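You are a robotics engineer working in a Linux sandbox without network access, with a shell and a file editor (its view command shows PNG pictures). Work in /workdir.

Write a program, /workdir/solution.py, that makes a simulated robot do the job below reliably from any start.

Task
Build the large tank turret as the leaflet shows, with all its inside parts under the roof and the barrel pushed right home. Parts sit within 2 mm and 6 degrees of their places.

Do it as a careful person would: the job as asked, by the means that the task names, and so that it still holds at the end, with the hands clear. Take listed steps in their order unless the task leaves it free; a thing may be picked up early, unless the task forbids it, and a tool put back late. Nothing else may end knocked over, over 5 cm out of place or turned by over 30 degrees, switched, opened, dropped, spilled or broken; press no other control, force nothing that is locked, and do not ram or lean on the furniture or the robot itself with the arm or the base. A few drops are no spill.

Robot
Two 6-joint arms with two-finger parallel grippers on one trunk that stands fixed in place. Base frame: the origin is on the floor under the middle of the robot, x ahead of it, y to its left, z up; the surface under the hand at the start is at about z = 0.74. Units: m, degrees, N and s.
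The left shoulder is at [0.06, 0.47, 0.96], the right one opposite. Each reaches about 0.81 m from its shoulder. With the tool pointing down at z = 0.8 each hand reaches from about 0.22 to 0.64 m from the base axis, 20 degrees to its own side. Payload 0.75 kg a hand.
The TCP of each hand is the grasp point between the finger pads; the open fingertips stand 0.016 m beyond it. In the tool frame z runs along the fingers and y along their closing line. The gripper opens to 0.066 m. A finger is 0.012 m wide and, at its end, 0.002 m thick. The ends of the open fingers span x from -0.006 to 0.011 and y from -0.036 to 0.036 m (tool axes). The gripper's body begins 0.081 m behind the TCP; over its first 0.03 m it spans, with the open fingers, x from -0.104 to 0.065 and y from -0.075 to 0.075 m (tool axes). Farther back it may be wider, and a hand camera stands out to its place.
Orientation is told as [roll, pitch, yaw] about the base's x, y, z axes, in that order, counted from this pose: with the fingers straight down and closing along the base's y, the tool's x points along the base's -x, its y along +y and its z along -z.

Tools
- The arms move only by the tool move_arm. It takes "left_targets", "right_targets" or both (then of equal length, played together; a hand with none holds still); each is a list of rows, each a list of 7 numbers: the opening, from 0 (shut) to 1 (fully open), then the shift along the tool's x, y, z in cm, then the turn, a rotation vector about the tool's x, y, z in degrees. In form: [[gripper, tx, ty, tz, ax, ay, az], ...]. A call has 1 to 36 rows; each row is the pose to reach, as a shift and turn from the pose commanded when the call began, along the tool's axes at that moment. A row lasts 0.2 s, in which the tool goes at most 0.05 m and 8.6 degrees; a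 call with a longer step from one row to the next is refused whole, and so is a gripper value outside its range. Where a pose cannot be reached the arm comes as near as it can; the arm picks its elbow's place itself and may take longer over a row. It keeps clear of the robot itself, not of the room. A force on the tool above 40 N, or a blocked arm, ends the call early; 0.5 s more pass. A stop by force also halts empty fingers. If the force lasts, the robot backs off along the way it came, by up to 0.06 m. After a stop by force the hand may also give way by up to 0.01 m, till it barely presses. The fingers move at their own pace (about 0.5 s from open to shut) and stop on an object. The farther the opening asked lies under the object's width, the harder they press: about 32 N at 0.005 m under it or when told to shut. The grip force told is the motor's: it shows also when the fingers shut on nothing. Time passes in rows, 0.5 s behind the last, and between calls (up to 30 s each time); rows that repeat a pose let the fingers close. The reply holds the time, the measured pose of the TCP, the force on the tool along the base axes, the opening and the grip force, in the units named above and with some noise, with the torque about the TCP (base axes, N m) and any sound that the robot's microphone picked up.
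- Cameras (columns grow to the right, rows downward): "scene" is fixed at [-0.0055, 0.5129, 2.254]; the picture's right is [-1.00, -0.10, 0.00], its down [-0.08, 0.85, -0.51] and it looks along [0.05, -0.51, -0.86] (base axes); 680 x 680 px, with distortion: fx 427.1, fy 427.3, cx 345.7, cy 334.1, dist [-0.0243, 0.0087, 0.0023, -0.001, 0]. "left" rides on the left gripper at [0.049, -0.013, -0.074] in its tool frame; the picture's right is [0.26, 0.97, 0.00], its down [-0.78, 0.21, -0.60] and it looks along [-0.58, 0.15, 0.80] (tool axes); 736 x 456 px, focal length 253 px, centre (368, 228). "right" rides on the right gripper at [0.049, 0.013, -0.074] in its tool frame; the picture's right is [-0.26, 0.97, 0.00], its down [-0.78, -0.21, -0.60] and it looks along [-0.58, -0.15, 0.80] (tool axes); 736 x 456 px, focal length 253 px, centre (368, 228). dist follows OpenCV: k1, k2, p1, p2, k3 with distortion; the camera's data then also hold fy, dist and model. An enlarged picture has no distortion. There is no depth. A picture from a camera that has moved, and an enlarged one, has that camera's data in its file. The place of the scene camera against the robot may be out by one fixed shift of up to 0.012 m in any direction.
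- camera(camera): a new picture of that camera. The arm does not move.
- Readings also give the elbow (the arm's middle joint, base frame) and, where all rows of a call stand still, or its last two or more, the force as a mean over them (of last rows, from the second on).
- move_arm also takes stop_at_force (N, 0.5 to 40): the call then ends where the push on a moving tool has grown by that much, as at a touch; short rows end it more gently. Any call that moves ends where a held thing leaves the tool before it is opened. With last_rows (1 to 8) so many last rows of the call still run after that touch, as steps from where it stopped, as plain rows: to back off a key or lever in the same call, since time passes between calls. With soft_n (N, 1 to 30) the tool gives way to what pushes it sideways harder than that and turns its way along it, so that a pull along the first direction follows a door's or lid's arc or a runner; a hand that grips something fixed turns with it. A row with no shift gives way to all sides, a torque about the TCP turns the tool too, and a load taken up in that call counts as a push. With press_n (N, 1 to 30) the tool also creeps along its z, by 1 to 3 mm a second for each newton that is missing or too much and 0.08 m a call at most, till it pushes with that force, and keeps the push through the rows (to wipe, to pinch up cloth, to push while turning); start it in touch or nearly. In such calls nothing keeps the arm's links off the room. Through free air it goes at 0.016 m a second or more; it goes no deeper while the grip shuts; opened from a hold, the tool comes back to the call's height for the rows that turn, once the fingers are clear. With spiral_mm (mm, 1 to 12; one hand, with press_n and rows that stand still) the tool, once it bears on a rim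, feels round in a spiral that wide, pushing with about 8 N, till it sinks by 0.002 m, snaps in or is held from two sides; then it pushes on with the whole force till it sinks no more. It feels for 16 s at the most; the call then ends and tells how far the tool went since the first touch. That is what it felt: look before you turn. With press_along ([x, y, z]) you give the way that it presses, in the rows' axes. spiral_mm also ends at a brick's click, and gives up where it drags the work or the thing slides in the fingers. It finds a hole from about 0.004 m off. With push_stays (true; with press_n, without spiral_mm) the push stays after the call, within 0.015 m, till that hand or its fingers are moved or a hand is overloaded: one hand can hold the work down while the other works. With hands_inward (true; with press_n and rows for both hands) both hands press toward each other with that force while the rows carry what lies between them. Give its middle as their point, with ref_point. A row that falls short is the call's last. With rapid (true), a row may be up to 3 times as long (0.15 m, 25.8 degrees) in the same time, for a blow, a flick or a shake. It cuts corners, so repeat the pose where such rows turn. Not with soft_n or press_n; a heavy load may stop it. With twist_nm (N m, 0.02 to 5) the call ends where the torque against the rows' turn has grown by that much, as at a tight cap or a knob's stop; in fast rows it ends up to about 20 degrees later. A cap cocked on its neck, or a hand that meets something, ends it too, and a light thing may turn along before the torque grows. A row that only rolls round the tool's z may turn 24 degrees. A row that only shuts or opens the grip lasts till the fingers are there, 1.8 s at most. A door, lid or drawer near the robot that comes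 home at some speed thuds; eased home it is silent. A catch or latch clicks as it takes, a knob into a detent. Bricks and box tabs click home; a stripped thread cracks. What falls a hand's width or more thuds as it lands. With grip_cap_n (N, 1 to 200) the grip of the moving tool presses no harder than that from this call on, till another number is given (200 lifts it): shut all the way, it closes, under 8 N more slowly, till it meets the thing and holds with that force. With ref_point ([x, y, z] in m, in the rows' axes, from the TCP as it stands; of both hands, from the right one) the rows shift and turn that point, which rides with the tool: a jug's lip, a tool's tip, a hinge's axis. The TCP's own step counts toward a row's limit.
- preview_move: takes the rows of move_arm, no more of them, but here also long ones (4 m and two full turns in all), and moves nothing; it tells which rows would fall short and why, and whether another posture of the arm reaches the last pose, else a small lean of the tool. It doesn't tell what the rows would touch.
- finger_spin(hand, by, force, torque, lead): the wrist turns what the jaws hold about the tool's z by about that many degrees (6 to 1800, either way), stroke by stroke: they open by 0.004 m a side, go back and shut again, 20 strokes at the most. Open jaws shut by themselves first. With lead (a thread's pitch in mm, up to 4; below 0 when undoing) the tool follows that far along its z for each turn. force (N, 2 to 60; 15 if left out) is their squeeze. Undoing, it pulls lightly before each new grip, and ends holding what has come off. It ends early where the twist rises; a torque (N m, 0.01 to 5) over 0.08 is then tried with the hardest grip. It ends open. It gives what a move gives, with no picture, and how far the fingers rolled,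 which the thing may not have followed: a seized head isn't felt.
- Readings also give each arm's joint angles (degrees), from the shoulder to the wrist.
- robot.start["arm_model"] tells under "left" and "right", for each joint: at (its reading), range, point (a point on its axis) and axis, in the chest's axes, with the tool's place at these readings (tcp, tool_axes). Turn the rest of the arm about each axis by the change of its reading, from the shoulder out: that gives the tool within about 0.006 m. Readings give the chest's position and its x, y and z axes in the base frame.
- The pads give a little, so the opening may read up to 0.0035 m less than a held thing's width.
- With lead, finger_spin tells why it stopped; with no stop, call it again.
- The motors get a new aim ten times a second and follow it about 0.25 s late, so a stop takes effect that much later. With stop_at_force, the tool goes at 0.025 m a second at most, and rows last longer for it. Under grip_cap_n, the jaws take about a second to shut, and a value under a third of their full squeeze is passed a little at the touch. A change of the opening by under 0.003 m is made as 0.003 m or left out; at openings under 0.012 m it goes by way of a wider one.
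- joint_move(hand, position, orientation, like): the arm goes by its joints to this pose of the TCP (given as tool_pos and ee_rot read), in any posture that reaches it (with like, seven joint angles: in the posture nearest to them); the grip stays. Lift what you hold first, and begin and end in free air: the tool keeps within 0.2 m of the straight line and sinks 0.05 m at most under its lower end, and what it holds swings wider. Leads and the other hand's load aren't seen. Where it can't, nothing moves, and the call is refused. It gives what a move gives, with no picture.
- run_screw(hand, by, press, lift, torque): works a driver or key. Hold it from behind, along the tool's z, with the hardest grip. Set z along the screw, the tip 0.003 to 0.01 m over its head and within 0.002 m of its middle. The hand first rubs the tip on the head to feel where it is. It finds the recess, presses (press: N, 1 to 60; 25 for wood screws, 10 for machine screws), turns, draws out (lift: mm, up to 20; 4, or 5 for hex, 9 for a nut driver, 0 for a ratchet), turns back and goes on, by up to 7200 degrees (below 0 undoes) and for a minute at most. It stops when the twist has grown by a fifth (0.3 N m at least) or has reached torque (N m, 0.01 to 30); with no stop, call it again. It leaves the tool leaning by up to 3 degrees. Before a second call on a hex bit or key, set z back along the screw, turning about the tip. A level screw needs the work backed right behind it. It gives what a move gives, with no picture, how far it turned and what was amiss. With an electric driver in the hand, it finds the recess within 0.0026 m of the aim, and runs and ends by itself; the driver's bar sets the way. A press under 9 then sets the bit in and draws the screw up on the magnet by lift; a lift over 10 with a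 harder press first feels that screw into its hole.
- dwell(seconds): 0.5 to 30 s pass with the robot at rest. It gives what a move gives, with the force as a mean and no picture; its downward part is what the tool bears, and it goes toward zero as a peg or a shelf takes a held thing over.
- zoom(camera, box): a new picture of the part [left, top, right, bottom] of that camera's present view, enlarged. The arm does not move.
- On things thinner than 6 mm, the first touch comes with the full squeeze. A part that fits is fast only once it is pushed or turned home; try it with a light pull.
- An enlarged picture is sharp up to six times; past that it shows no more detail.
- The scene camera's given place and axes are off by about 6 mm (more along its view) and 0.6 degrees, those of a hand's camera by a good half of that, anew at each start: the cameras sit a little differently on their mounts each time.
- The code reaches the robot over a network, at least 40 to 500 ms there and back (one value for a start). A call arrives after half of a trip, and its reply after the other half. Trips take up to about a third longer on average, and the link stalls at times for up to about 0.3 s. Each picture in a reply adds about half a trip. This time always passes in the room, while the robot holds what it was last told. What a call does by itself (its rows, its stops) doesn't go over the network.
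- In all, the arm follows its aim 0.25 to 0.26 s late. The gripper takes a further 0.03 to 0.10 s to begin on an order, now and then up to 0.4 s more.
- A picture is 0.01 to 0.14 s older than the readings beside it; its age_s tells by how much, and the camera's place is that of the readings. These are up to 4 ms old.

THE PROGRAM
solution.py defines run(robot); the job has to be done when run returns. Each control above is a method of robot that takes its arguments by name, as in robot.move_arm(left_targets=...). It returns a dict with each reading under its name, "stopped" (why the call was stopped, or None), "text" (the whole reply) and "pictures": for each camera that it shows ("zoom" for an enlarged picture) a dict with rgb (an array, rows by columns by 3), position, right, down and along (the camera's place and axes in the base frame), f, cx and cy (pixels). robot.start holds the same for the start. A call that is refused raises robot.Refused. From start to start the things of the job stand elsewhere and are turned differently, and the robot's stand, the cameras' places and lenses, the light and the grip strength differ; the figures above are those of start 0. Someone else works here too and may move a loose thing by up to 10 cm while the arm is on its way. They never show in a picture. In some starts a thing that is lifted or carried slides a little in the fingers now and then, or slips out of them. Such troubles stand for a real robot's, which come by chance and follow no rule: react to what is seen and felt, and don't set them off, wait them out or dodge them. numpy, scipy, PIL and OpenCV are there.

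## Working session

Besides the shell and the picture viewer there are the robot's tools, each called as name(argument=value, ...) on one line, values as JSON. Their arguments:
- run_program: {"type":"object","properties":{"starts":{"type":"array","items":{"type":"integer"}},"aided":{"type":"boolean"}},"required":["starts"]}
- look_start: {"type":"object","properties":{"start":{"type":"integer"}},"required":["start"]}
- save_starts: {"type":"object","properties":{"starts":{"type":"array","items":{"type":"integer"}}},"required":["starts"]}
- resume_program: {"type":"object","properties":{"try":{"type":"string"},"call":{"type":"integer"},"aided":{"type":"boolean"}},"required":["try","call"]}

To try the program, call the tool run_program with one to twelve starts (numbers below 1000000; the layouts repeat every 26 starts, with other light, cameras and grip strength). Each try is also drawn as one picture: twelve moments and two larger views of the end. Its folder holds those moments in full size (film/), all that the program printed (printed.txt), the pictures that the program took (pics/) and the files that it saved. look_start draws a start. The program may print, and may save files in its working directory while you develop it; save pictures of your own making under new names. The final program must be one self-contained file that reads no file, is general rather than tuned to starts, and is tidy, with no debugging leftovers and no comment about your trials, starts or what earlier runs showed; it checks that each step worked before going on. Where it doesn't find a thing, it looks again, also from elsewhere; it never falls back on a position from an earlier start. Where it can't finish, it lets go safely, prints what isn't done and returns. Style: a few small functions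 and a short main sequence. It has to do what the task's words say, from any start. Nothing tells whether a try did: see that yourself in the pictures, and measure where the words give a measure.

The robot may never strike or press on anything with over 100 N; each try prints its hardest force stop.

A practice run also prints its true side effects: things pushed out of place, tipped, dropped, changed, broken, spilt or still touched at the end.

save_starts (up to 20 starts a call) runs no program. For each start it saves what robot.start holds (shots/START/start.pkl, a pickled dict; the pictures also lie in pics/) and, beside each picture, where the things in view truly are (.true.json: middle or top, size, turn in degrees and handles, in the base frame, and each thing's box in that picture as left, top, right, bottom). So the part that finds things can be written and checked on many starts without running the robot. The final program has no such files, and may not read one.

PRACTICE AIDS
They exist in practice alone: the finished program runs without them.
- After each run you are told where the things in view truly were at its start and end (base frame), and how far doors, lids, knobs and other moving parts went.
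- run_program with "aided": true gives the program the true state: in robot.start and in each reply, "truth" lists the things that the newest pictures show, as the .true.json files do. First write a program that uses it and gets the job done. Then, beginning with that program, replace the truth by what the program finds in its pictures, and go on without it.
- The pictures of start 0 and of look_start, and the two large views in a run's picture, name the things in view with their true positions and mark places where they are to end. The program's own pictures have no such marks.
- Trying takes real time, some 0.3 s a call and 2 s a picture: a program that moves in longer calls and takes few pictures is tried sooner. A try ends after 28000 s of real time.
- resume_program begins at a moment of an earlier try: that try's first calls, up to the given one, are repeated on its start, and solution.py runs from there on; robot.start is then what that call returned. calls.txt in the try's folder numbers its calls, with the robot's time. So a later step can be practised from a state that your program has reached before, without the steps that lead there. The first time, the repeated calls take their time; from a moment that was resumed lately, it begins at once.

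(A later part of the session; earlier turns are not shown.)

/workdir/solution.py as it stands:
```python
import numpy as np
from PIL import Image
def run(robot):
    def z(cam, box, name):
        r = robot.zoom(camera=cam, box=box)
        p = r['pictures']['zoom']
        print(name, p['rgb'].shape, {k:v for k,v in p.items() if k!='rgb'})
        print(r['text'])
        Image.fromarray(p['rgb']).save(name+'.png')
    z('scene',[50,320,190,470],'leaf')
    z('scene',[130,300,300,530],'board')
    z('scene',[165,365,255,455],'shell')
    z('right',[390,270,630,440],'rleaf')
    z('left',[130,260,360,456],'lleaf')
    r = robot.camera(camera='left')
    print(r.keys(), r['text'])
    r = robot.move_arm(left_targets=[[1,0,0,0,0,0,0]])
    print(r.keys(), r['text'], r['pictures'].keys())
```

View /workdir/runs/003_start0/film.png

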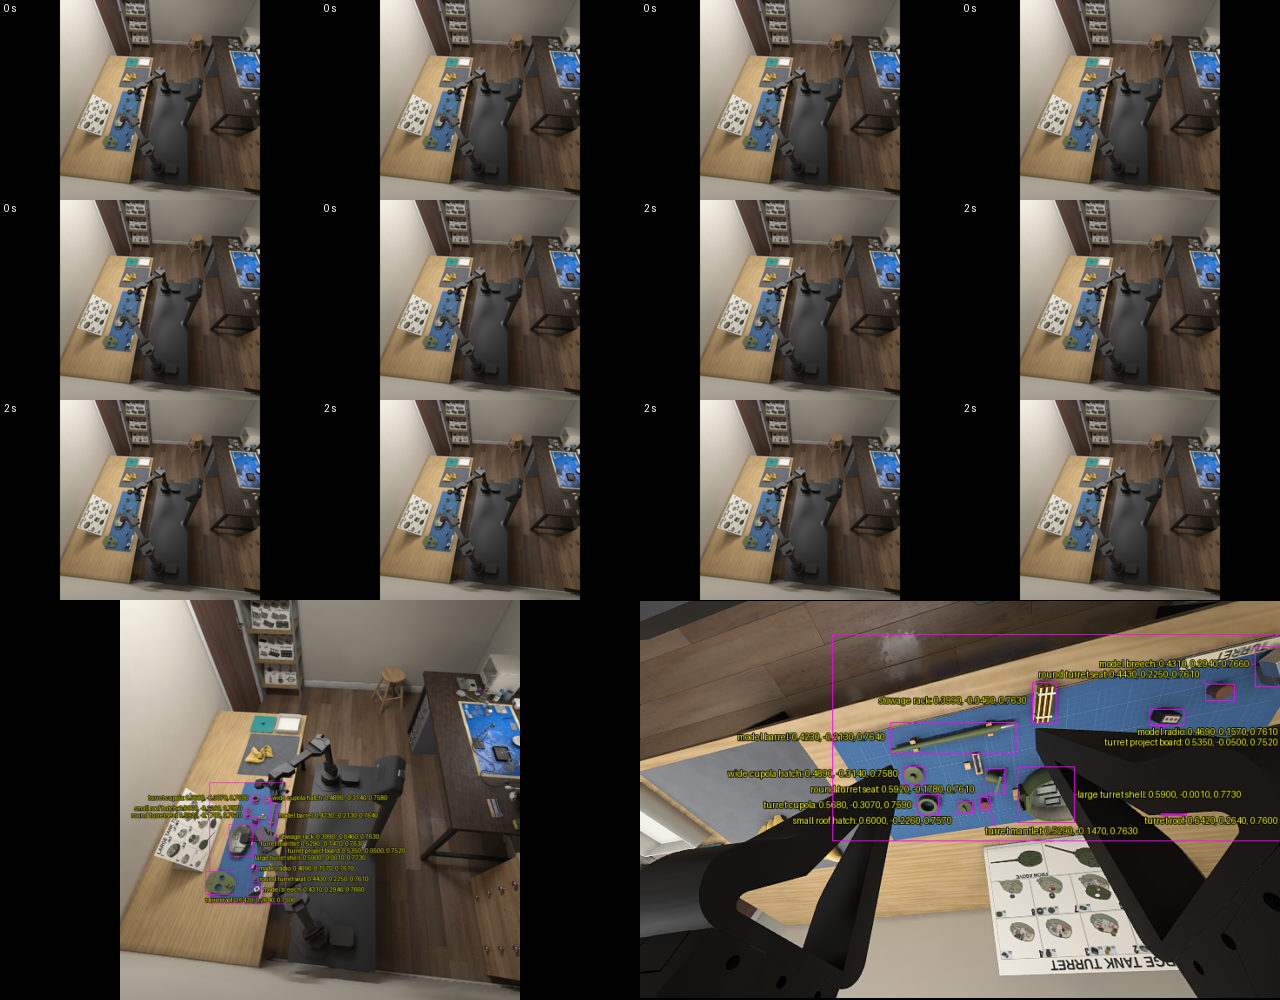

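View /workdir/runs/003_start0/leaf.png

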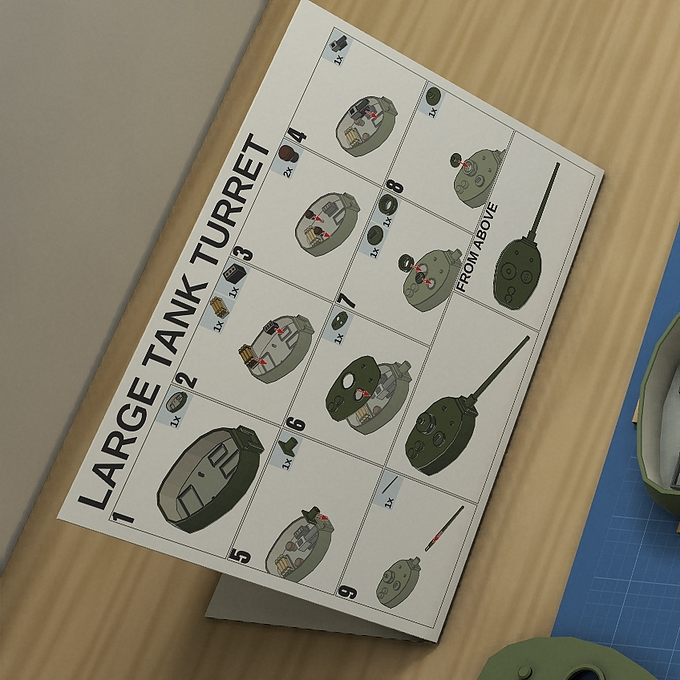

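View /workdir/runs/003_start0/board.png

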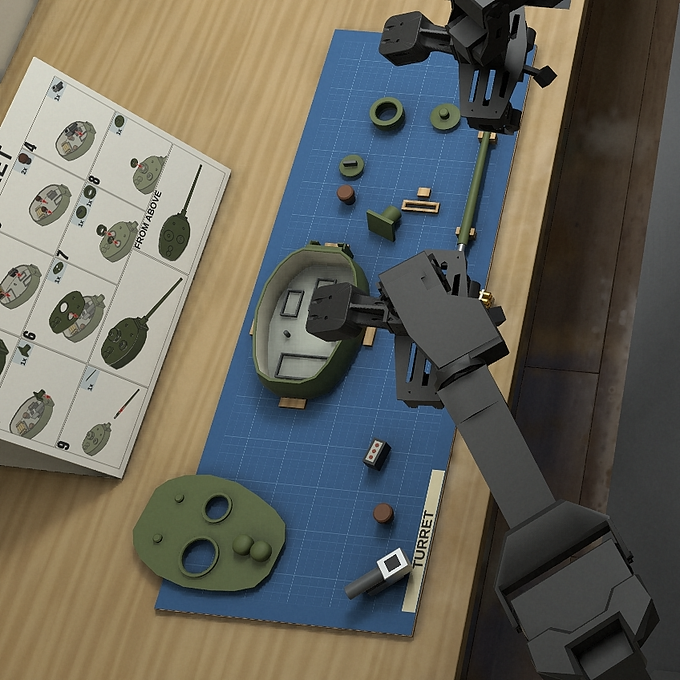

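View /workdir/runs/003_start0/shell.png

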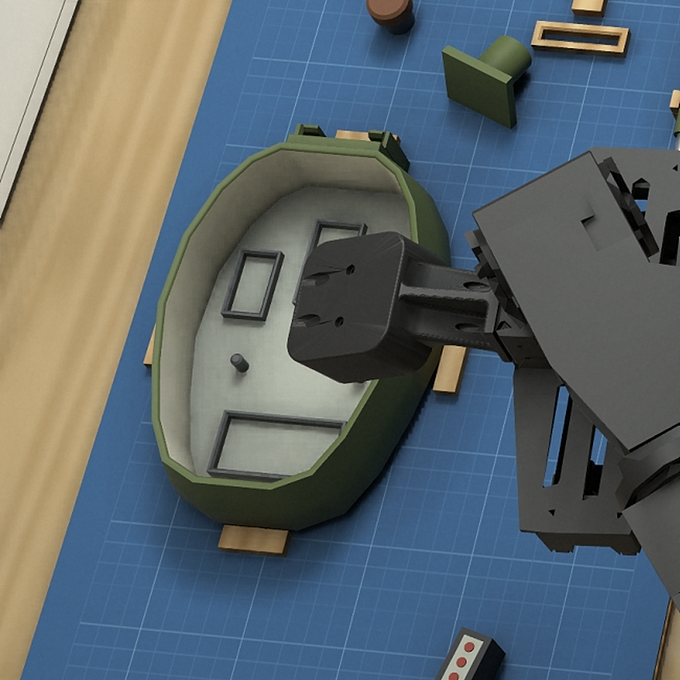

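```bash
mkdir -p /workdir/dev; cd /workdir; cat > dev/base.py <<'EOF'
import json, pickle
import numpy as np
from PIL import Image
from scipy.spatial.transform import Rotation as Rot
R0 = np.diag([-1., 1, -1])
def rpy(r, p, y): return Rot.from_euler('xyz', [r, p, y], degrees=True).as_matrix() @ R0
def torpy(R): return Rot.from_matrix(R @ R0).as_euler('xyz', degrees=True)
class Arm:
    def __init__(s, robot, side):
        s.robot, s.side = robot, side
        s.last = robot.start
        s.p = np.array(robot.start[side + '_tool_pos']); s.R = rpy(*robot.start[side + '_ee_rot']); s.g = 1.0
    def pos(s): return np.array(s.last[s.side + '_tool_pos'])
    def rot(s): return rpy(*s.last[s.side + '_ee_rot'])
    def go(s, p=None, R=None, g=None, step=0.04, turn=8.0, hold=1, **kw):
        p = s.p if p is None else np.array(p, float); R = s.R if R is None else R
        s.g = s.g if g is None else g
        d = s.R.T @ (p - s.p); w = Rot.from_matrix(s.R.T @ R).as_rotvec(degrees=True)
        n = max(1, int(np.ceil(max(np.linalg.norm(d) / step, np.linalg.norm(w) / turn))))
        rows = [[s.g, *(100 * d * k / n), *(w * k / n)] for k in range(1, n + 1)]
        rows += [rows[-1]] * hold
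        s.last = s.robot.move_arm(**{s.side + '_targets': [[float(x) for x in r] for r in rows]}, **kw)
        s.p, s.R = p, R
        print(s.side, 'cmd', p.round(4), torpy(R).round(1), 'got', s.pos(), s.last[s.side + '_ee_rot'], s.last['stopped'], s.last[s.side+'_wrist_force'], s.last[s.side+'_joint angles'])
        return s.last
def shot(robot, cam, name, box=None):
    r = robot.zoom(camera=cam, box=box) if box else robot.camera(camera=cam)
    p = r['pictures']['zoom' if box else cam]
    Image.fromarray(p['rgb']).save(name + '.png')
    pickle.dump((p, r.get('truth')), open(name + '.pkl', 'wb'))
    return p
EOF
cat dev/base.py > solution.py; cat >> solution.py <<'EOF'
def run(robot):
    L, Rr = Arm(robot,'left'), Arm(robot,'right')
    Rr.go([0.3,-0.45,1.08], rpy(0,0,0))
    L.go([0.3,0.45,1.08], rpy(0,0,0))
    shot(robot,'scene','sc_shell',[150,355,263,468])
    shot(robot,'scene','sc_a',[190,300,303,413])
    shot(robot,'scene','sc_b',[140,420,253,533])
    L.go([0.56,0.05,0.95], rpy(0,-20,0))
    shot(robot,'left','l1')
    for i,(x,y) in enumerate([(250,60),(370,60),(490,60),(250,200),(370,200),(490,200)]):
        shot(robot,'left',f'l1_{i}',[x-120,y-60,x+120,y+90])
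EOF
```

```text
(no output)
```

run_program(starts=[0], aided=true)

```text
start 0: the program ran to its end; ended at 11 s after 13 calls; force stops 0; side effects: none; picture: runs/004_start0/film.png
truly, at the start (base frame, m): model breech middle [0.431, 0.294, 0.766], turned 38.0 degrees; model radio middle [0.469, 0.157, 0.761], turned -105.0 degrees; stowage rack middle [0.399, -0.046, 0.763], turned 83.0 degrees; round turret seat middle [0.592, -0.178, 0.761], turned -22.0 degrees; round turret seat middle [0.443, 0.225, 0.761], turned -149.0 degrees; turret roof middle [0.642, 0.264, 0.76], turned -13.0 degrees; turret cupola middle [0.568, -0.307, 0.759], turned 61.0 degrees; wide cupola hatch middle [0.489, -0.314, 0.758], turned -170.0 degrees; small roof hatch middle [0.6, -0.226, 0.757], turned -170.0 degrees; turret mantlet middle [0.529, -0.147, 0.763], turned -112.0 degrees; model barrel middle [0.423, -0.213, 0.764], turned -90.0 degrees; turret project board middle [0.535, -0.05, 0.752], turned -90.0 degrees; large turret shell middle [0.59, -0.001, 0.773], turned -90.0 degrees
truly, at the end (base frame, m): model breech middle [0.431, 0.294, 0.766], turned 38.0 degrees; model radio middle [0.469, 0.157, 0.761], turned -105.0 degrees; stowage rack middle [0.399, -0.046, 0.763], turned 83.0 degrees; round turret seat middle [0.592, -0.178, 0.761], turned -22.0 degrees; round turret seat middle [0.443, 0.225, 0.761], turned -149.0 degrees; turret roof middle [0.642, 0.264, 0.76], turned -13.0 degrees; turret cupola middle [0.568, -0.307, 0.759], turned 61.0 degrees; wide cupola hatch middle [0.489, -0.314, 0.758], turned -170.0 degrees; small roof hatch middle [0.6, -0.226, 0.757], turned -170.0 degrees; turret mantlet middle [0.529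, -0.147, 0.763], turned -112.0 degrees; model barrel middle [0.423, -0.213, 0.764], turned -90.0 degrees; large turret shell middle [0.59, -0.001, 0.773], turned -90.0 degrees; turret project board middle [0.535, -0.05, 0.752], turned -90.0 degrees; turret leaflet middle [0.866, 0.0, 0.873], turned -91.0 degrees
right cmd [ 0.3  -0.45  1.08] [0. 0. 0.] got [ 0.2994 -0.4504  1.0789] [0.8, 0.1, -0.1] None [5.7, 0.4, 5.1] [4.0, -22.3, 0.0, 108.8, 0.8, 93.6, 4.1]
left cmd [0.3  0.45 1.08] [0. 0. 0.] got [0.3013 0.4473 1.0805] [-1.0, -0.1, -0.1] None [5.3, -2.7, 3.3] [4.6, -22.1, 0.0, 108.3, 1.0, 93.6, 4.5]
left cmd [0.56 0.05 0.95] [  0. -20.   0.] got [0.5434 0.0752 0.9598] [-0.4, -18.6, 0.4] None [-0.1, -0.4, 1.8] [43.2, 60.0, 0.0, 12.4, -12.4, 93.5, 41.1]
```

View /workdir/runs/004_start0/sc_shell.png

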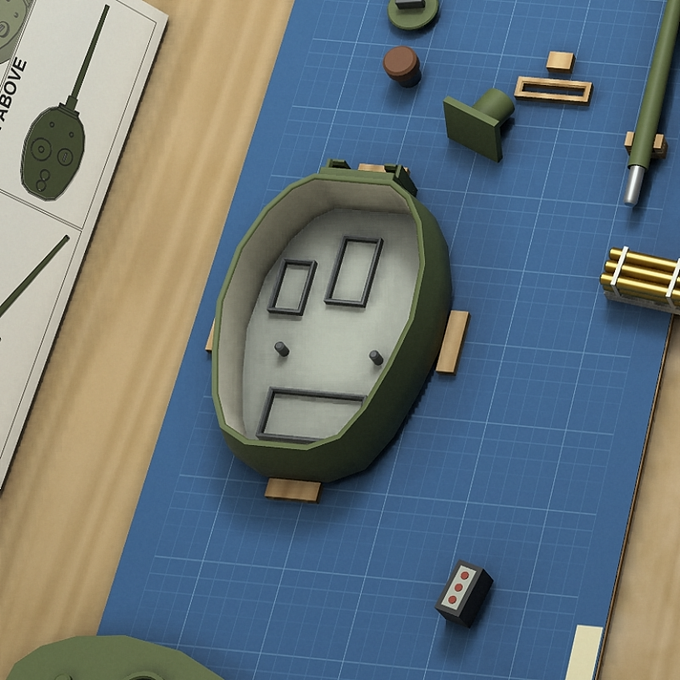

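View /workdir/runs/004_start0/sc_a.png

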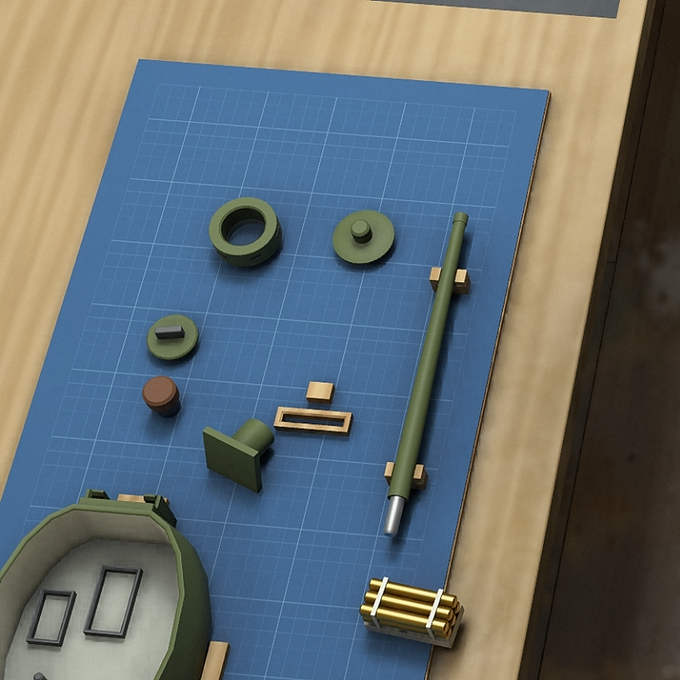

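View /workdir/runs/004_start0/l1.png

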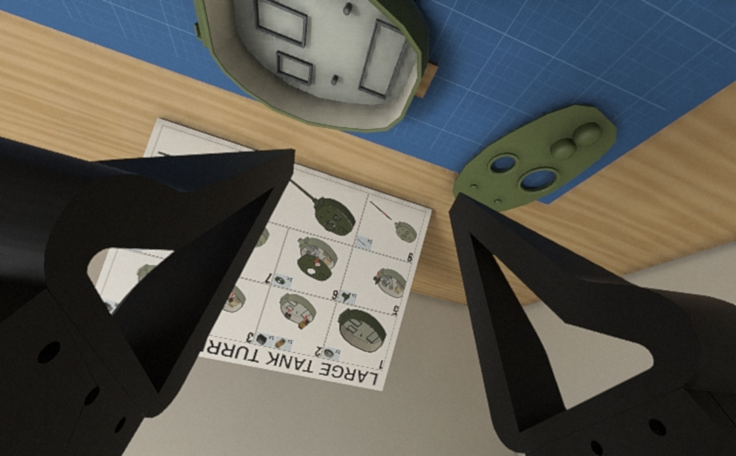

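```bash
cd /workdir; cat >> dev/base.py <<'EOF'
def rot(ax, deg):
    v = np.zeros(3); v['xyz'.index(ax)] = deg
    return Rot.from_rotvec(v, degrees=True).as_matrix()
def ik(side, p, R):
    sg = 1 if side == 'left' else -1
    w = np.array(p) - 0.2 * R[:, 2] - [0.06, 0.47 * sg, 0.96]
    az = np.degrees(np.arctan2(w[1], w[0])); r = np.hypot(w[0], w[1]); d = np.linalg.norm(w)
    a, b = np.hypot(.3, .06), .3
    if d >= a + b: return None
    el = np.degrees(np.arccos((d * d - a * a - b * b) / (2 * a * b)))
    up = np.degrees(np.arctan2(r, w[2]) - np.arctan2(b * np.sin(np.radians(el)), a + b * np.cos(np.radians(el))))
    q2, q4 = up - 11.31, el + 11.31
    F = rot('z', az) @ rot('y', q2 + q4)
    q5, q6, q7 = Rot.from_matrix(F.T @ R).as_euler('ZYZ', degrees=True)
    return np.array([-sg * az, q2, q4, -sg * q5, q6, -sg * q7])
CAM = {'left': (np.array([0.049, -0.013, -0.074]), np.array([[0.26, 0.97, 0], [-0.78, 0.21, -0.6], [-0.58, 0.15, 0.8]]).T),
       'right': (np.array([0.049, 0.013, -0.074]), np.array([[-0.26, 0.97, 0], [-0.78, -0.21, -0.6], [-0.58, -0.15, 0.8]]).T)}
def tool(az, tilt, spin=0):
    "fingers lean `tilt` towards azimuth az; spin about own axis"
    return rot('z', az) @ rot('y', -tilt) @ R0 @ rot('z', spin)
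EOF
python3 -c "
exec(open('dev/base.py').read())
print(ik('left',[0.33, 0.1277, 1.0398],rpy(1,.8,-.1)))
print(ik('right',[0.3145, -0.1612, 1.08],rpy(-1,.7,.3)))
print(ik('left',[0.5434,0.0752,0.9598],rpy(-.4,-18.6,.4)))
import pickle
for i in range(6):
  s=pickle.load(open(f'shots/{i}/start.pkl','rb'))
  for h in ['left','right']:
    p=s['pictures'][h]; R=np.array(s['arm_model'][h]['tool_axes']).T
    print(h, (R.T@(p['position']-s[h+'_tool_pos'])).round(4), (R.T@np.array([p['right'],p['down'],p['along']]).T).T.round(3).tolist(), p['f'],p['cx'],p['cy'], p.get('dist'))
  p=s['pictures']['scene']; print({k:v for k,v in p.items() if k!='rgb'})
"

```

```text
[5.17313208e+01 1.60376481e+01 7.24338561e+01 6.43036654e-03
 9.28090792e+01 5.16245826e+01]
[50.5566505   9.00783101 74.66747195 -0.10205415 97.54112105 50.23822227]
[ 43.18672447  59.41357794  13.45887758 -12.42466406  93.07998513
  41.31668945]
left [ 0.0494 -0.0136 -0.0742] [[0.256, 0.966, -0.0], [-0.776, 0.206, -0.596], [-0.576, 0.153, 0.803]] 253.0 368.0 228.0 None
right [ 0.0489  0.0136 -0.0741] [[-0.255, 0.967, 0.0], [-0.776, -0.205, -0.596], [-0.577, -0.152, 0.803]] 253.0 368.0 228.0 None
{'position': array([-0.0055,  0.5129,  2.254 ]), 'right': array([-0.9951, -0.0987,  0.    ]), 'down': array([-0.0846,  0.8531, -0.5148]), 'along': array([ 0.0508, -0.5123, -0.8573]), 'f': 427.1, 'cx': 345.7, 'cy': 334.1, 'fy': 427.3, 'dist': array([-0.0243,  0.0087,  0.0023, -0.001 ,  0.    ]), 'model': 'radial', 'age_s': 0.028}
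left [ 0.0493 -0.0115 -0.0741] [[0.255, 0.967, 0.001], [-0.776, 0.205, -0.597], [-0.578, 0.151, 0.802]] 253.0 368.0 228.0 None
right [ 0.0473  0.0138 -0.0741] [[-0.257, 0.966, 0.001], [-0.775, -0.206, -0.598], [-0.577, -0.154, 0.802]] 253.0 368.0 228.0 None
{'position': array([-0.114 ,  0.5112,  2.2994]), 'right': array([-0.9986, -0.0532,  0.    ]), 'down': array([-0.0468,  0.8794, -0.4738]), 'along': array([ 0.0252, -0.4731, -0.8806]), 'f': 460.2, 'cx': 345.7, 'cy': 334.1, 'fy': 460.5, 'dist': array([-0.0243,  0.0087,  0.0023, -0.001 ,  0.    ]), 'model': 'radial', 'age_s': 0.024}
left [ 0.0491 -0.0135 -0.074 ] [[0.257, 0.966, -0.001], [-0.776, 0.206, -0.596], [-0.576, 0.154, 0.803]] 253.0 368.0 228.0 None
right [ 0.0494  0.0135 -0.0742] [[-0.255, 0.967, -0.001], [-0.776, -0.205, -0.596], [-0.576, -0.151, 0.803]] 253.0 368.0 228.0 None
{'position': array([-0.6858, -2.0123,  1.7861]), 'right': array([ 0.9969, -0.0787,  0.    ]), 'down': array([-0.0518, -0.6569, -0.7522]), 'along': array([ 0.0592,  0.7499, -0.6589]), 'f': 436.9, 'cx': 345.7, 'cy': 334.1, 'fy': 437.2, 'dist': array([-0.0243,  0.0087,  0.0023, -0.001 ,  0.    ]), 'model': 'radial', 'age_s': 0.105}
left [ 0.048  -0.0113 -0.074 ] [[0.257, 0.966, -0.001], [-0.775, 0.206, -0.597], [-0.577, 0.155, 0.802]] 253.0 368.0 228.0 None
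right [ 0.0472  0.0125 -0.0743] [[-0.254, 0.967, -0.001], [-0.776, -0.205, -0.596], [-0.577, -0.151, 0.803]] 253.0 368.0 228.0 None
{'position': array([-1.0338, -2.136 ,  2.1222]), 'right': array([ 0.9311, -0.3647,  0.    ]), 'down': array([-0.2556, -0.6527, -0.7132]), 'along': array([ 0.2601,  0.6641, -0.701 ]), 'f': 605.5, 'cx': 345.7, 'cy': 334.1, 'fy': 605.9, 'dist': array([-0.0243,  0.0087,  0.0023, -0.001 ,  0.    ]), 'model': 'radial', 'age_s': 0.105}
left [ 0.0483 -0.0113 -0.0741] [[0.255, 0.967, 0.0], [-0.775, 0.204, -0.598], [-0.578, 0.152, 0.802]] 253.0 368.0 228.0 None
right [ 0.0468  0.0127 -0.0741] [[-0.257, 0.966, -0.0], [-0.775, -0.207, -0.597], [-0.577, -0.153, 0.802]] 253.0 368.0 228.0 None
{'position': array([-1.2895, -2.3857,  1.5822]), 'right': array([ 0.916 , -0.4012,  0.    ]), 'down': array([-0.1818, -0.4151, -0.8914]), 'along': array([ 0.3576,  0.8166, -0.4532]), 'f': 808.6, 'cx': 345.7, 'cy': 334.1, 'fy': 809.1, 'dist': array([-0.0243,  0.0087,  0.0023, -0.001 ,  0.    ]), 'model': 'radial', 'age_s': 0.081}
left [ 0.0484 -0.014  -0.0743] [[0.256, 0.967, 0.001], [-0.775, 0.206, -0.597], [-0.577, 0.152, 0.802]] 253.0 368.0 228.0 None
right [ 0.0495  0.0128 -0.0742] [[-0.256, 0.967, 0.0], [-0.775, -0.205, -0.597], [-0.578, -0.153, 0.802]] 253.0 368.0 228.0 None
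{'position': array([-0.8614, -1.5325,  2.2856]), 'right': array([ 0.8768, -0.4809,  0.    ]), 'down': array([-0.4283, -0.7808, -0.4548]), 'along': array([ 0.2187,  0.3988, -0.8906]), 'f': 387.9, 'cx': 345.7, 'cy': 334.1, 'fy': 388.1, 'dist': array([-0.0243,  0.0087,  0.0023, -0.001 ,  0.    ]), 'model': 'radial', 'age_s': 0.105}
```

```bash
cd /workdir; python3 -c "
from PIL import Image
W=Image.new('RGB',(4*400,3*400))
for k,i in enumerate([1,2,3,4,5,6,8,11,13,18,19,25]):
    W.paste(Image.open(f'shots/{i}/pics/000_scene.png').resize((400,400)),(k%4*400,k//4*400))
W.save('pics/sheet.png')
W=Image.new('RGB',(3*552,4*342))
for k,i in enumerate([1,2,3,6,11,19]):
  for j,c in enumerate(['left','right']):
    m=2*k+j
    W.paste(Image.open(f'shots/{i}/pics/000_{c}.png').resize((552,342)).rotate(180),(m%3*552,m//3*342))
W.save('pics/sheet2.png')
"
cat dev/base.py > solution.py; cat >> solution.py <<'EOF'
def zoom_at(robot, cam, last, P, size, name):
    c = last; q = np.array([c['right'], c['down'], c['along']]) @ (np.array(P) - c['position'])
    u, v = c['cx'] + c['f'] * q[0] / q[2], c['cy'] + c['f'] * q[1] / q[2]
    h = max(38, size * c['f'] / q[2] / 2); w = h * 736 / 456
    u = min(max(u, w), 736 - w); v = min(max(v, h), 456 - h)
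    return shot(robot, cam, name, [int(u - w), int(v - h), int(u + w), int(v + h)])
def run(robot):
    L, Rr = Arm(robot,'left'), Arm(robot,'right')
    Rr.go([0.3,-0.45,1.08], rpy(0,0,0))
    L.go([0.56,0.15,1.02], tool(-25,50))
    c = shot(robot,'left','l1')
    for i,(x,y) in enumerate([(250,40),(370,40),(490,40),(250,130),(370,130),(490,130)]):
        shot(robot,'left',f'l1_{i}',[x-80,y-40,x+80,y+60])
EOF
```

```text
(no output)
```

run_program(starts=[0], aided=true)

```text
start 0: the program ran to its end; ended at 7 s after 9 calls; force stops 0; side effects: none; picture: runs/005_start0/film.png
truly, at the start (base frame, m): model breech middle [0.431, 0.294, 0.766], turned 38.0 degrees; model radio middle [0.469, 0.157, 0.761], turned -105.0 degrees; stowage rack middle [0.399, -0.046, 0.763], turned 83.0 degrees; round turret seat middle [0.592, -0.178, 0.761], turned -22.0 degrees; round turret seat middle [0.443, 0.225, 0.761], turned -149.0 degrees; turret roof middle [0.642, 0.264, 0.76], turned -13.0 degrees; turret cupola middle [0.568, -0.307, 0.759], turned 61.0 degrees; wide cupola hatch middle [0.489, -0.314, 0.758], turned -170.0 degrees; small roof hatch middle [0.6, -0.226, 0.757], turned -170.0 degrees; turret mantlet middle [0.529, -0.147, 0.763], turned -112.0 degrees; model barrel middle [0.423, -0.213, 0.764], turned -90.0 degrees; turret project board middle [0.535, -0.05, 0.752], turned -90.0 degrees; large turret shell middle [0.59, -0.001, 0.773], turned -90.0 degrees
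truly, at the end (base frame, m): model breech middle [0.431, 0.294, 0.766], turned 38.0 degrees; stowage rack middle [0.399, -0.046, 0.763], turned 83.0 degrees; round turret seat middle [0.592, -0.178, 0.761], turned -22.0 degrees; round turret seat middle [0.443, 0.225, 0.761], turned -149.0 degrees; turret roof middle [0.642, 0.264, 0.76], turned -13.0 degrees; turret cupola middle [0.568, -0.307, 0.759], turned 61.0 degrees; wide cupola hatch middle [0.489, -0.314, 0.758], turned -170.0 degrees; small roof hatch middle [0.6, -0.226, 0.757], turned -170.0 degrees; turret mantlet middle [0.529, -0.147, 0.763], turned -112.0 degrees; model barrel middle [0.423, -0.213, 0.764], turned -90.0 degrees; large turret shell middle [0.59, -0.001, 0.773], turned -90.0 degrees; turret project board middle [0.535, -0.05, 0.752], turned -90.0 degrees; turret leaflet middle [0.866, 0.0, 0.873], turned -91.0 degrees
right cmd [ 0.3  -0.45  1.08] [0. 0. 0.] got [ 0.2994 -0.4504  1.0789] [0.8, 0.1, -0.1] None [5.7, 0.4, 5.1] [4.0, -22.3, 0.0, 108.8, 0.8, 93.6, 4.1]
left cmd [0.56 0.15 1.02] [  0. -50. -25.] got [0.5585 0.1479 1.0258] [-1.1, -50.3, -24.0] None [0.7, -2.0, 3.8] [35.5, 18.3, 0.0, 85.7, -17.1, 27.2, 22.6]
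```

View /workdir/pics/sheet.png

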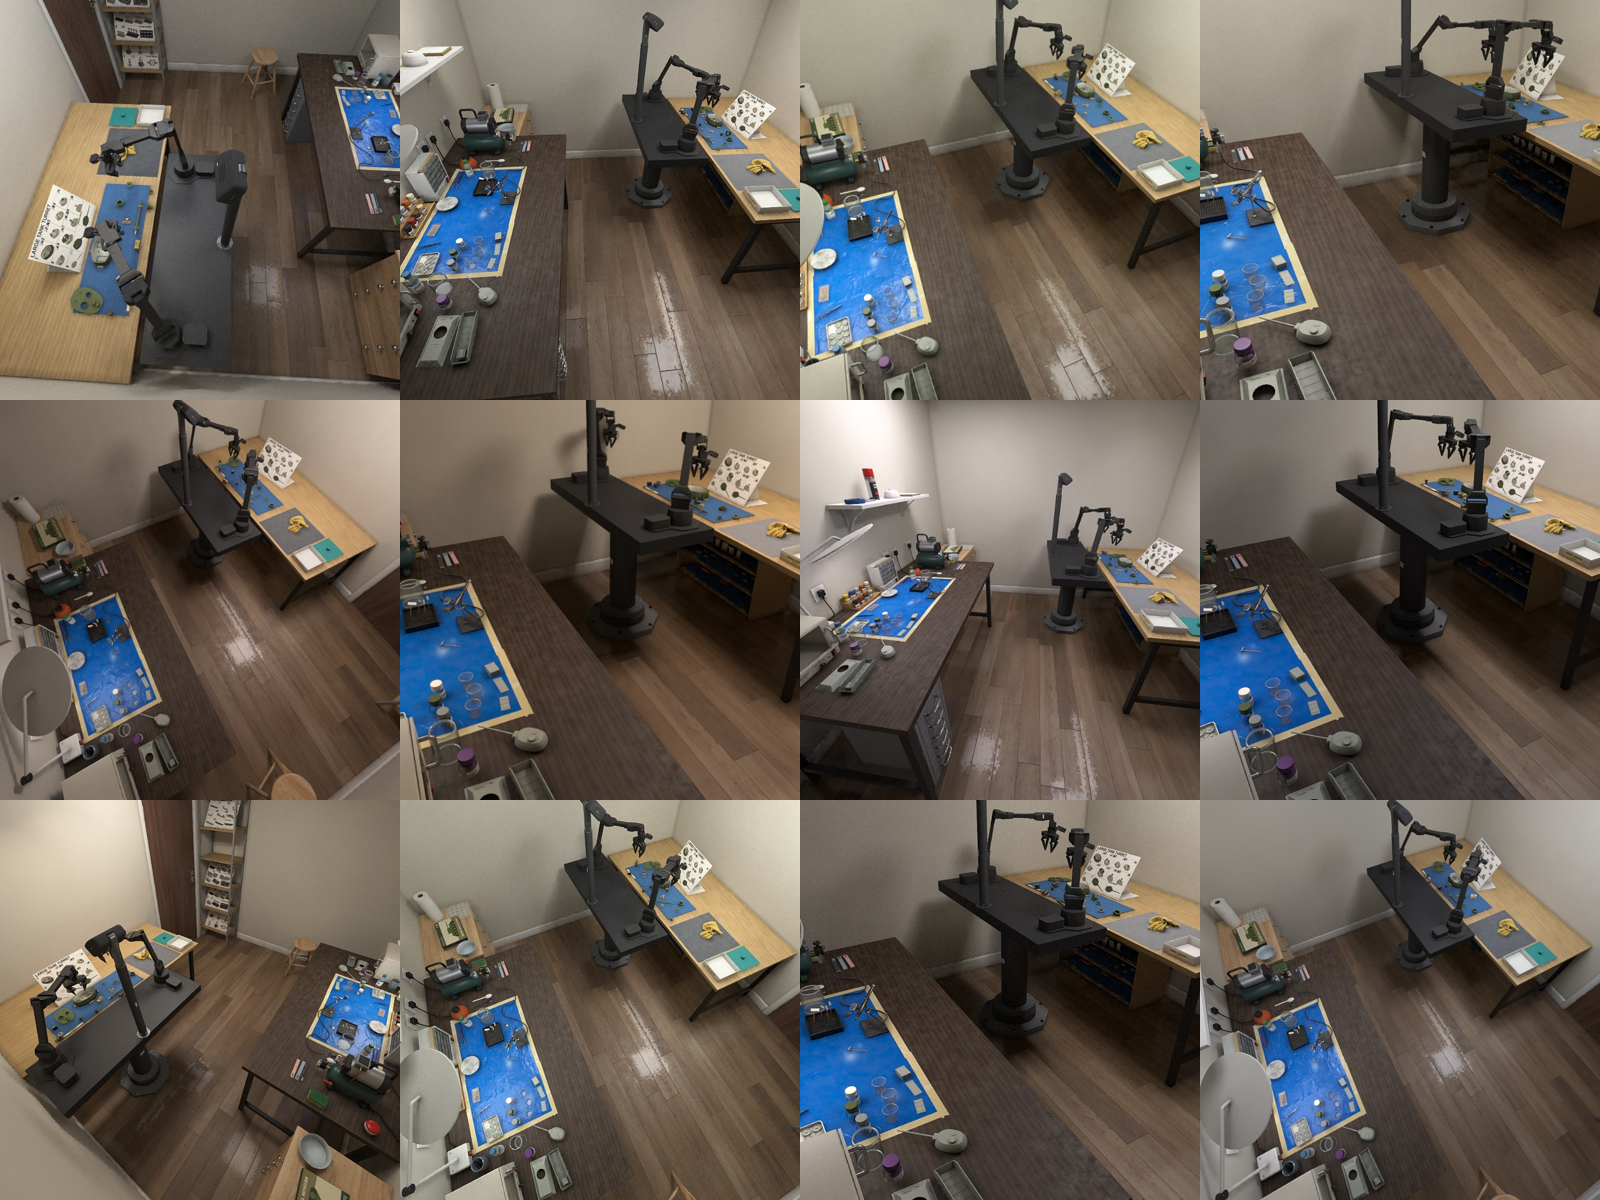

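View /workdir/pics/sheet2.png

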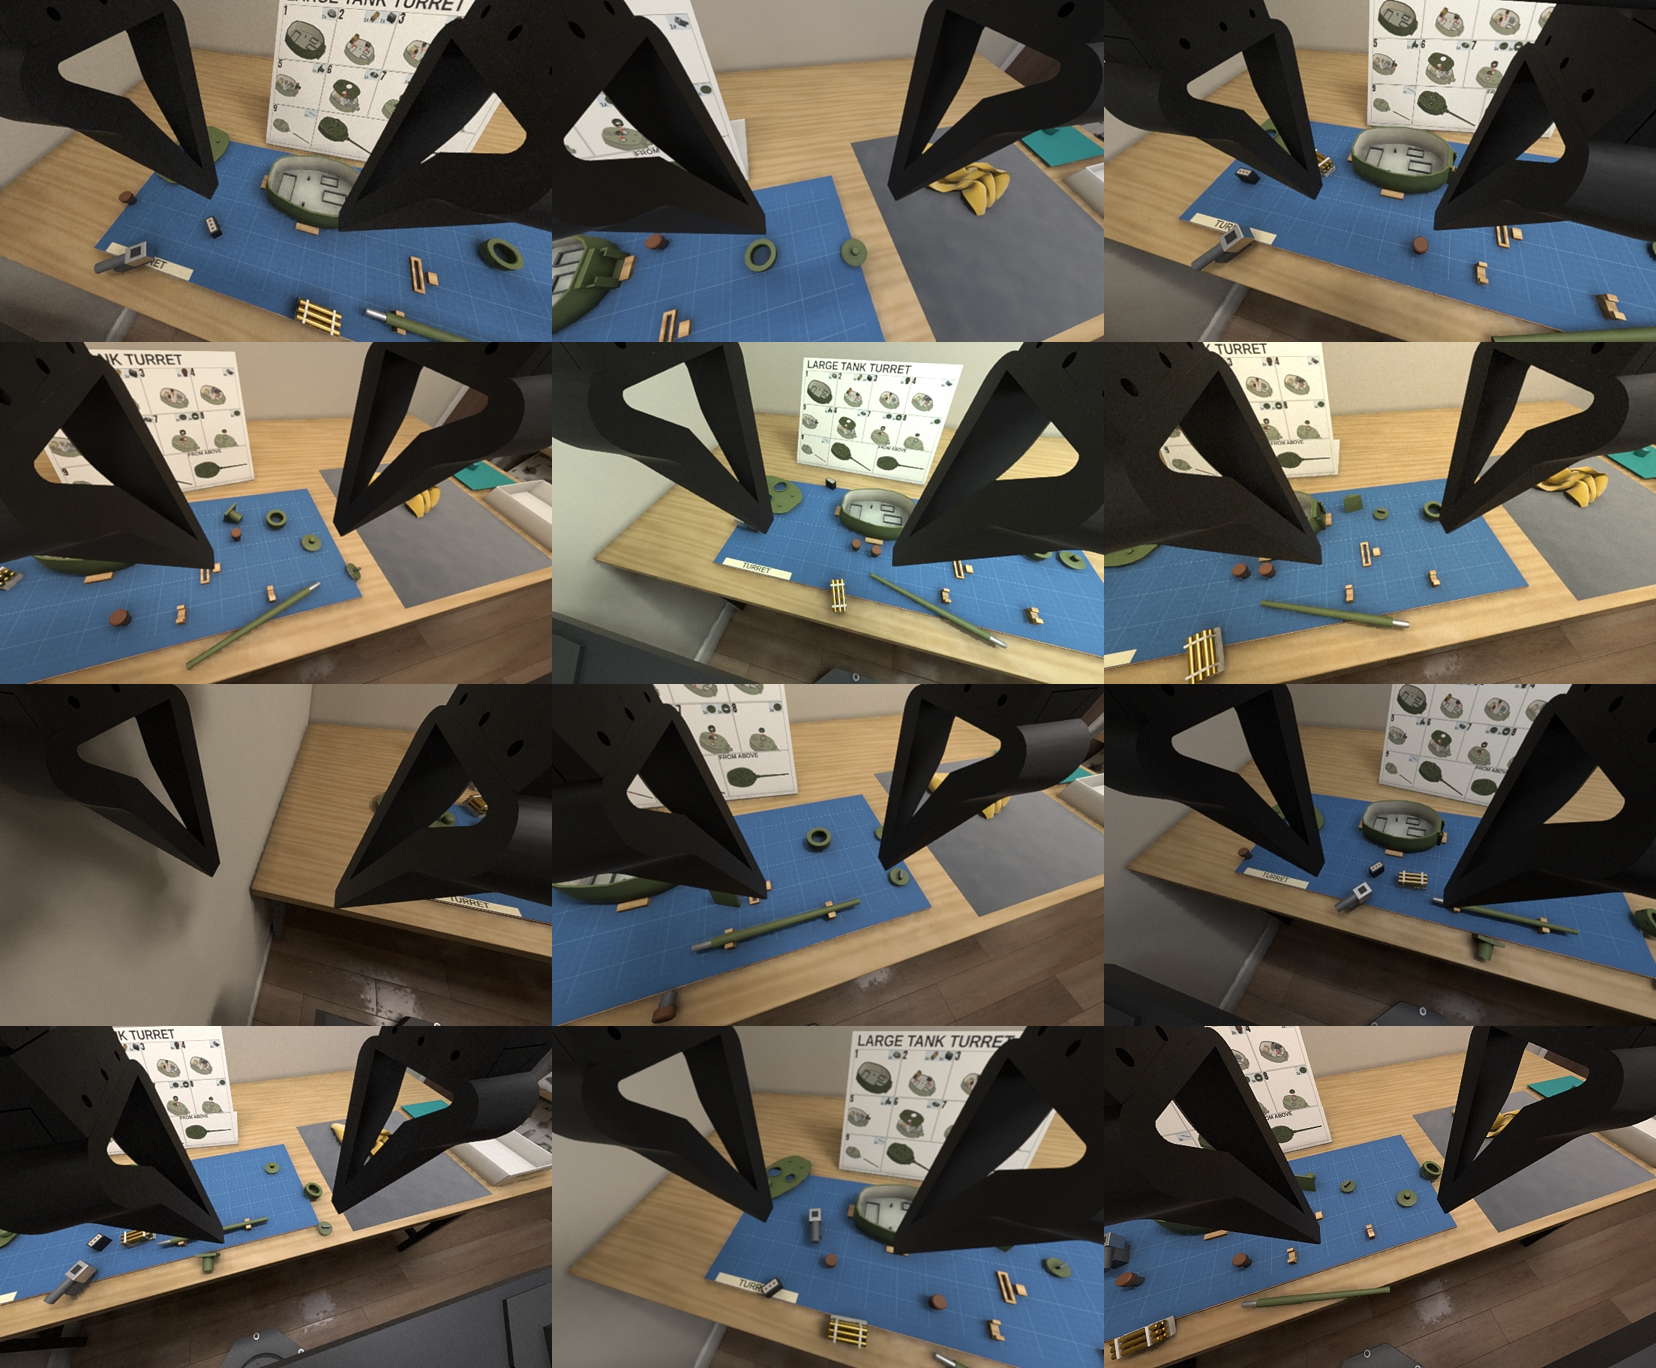

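```bash
cd /workdir; python3 -c "
from PIL import Image
W=Image.new('RGB',(2*736,4*456))
for k,n in enumerate(['l1','l1_0','l1_1','l1_2','l1_3','l1_4','l1_5']):
    W.paste(Image.open(f'runs/005_start0/{n}.png').rotate(180),(k%2*736,k//2*456))
W.save('pics/sheet.png')"
```

```text
(no output)
```

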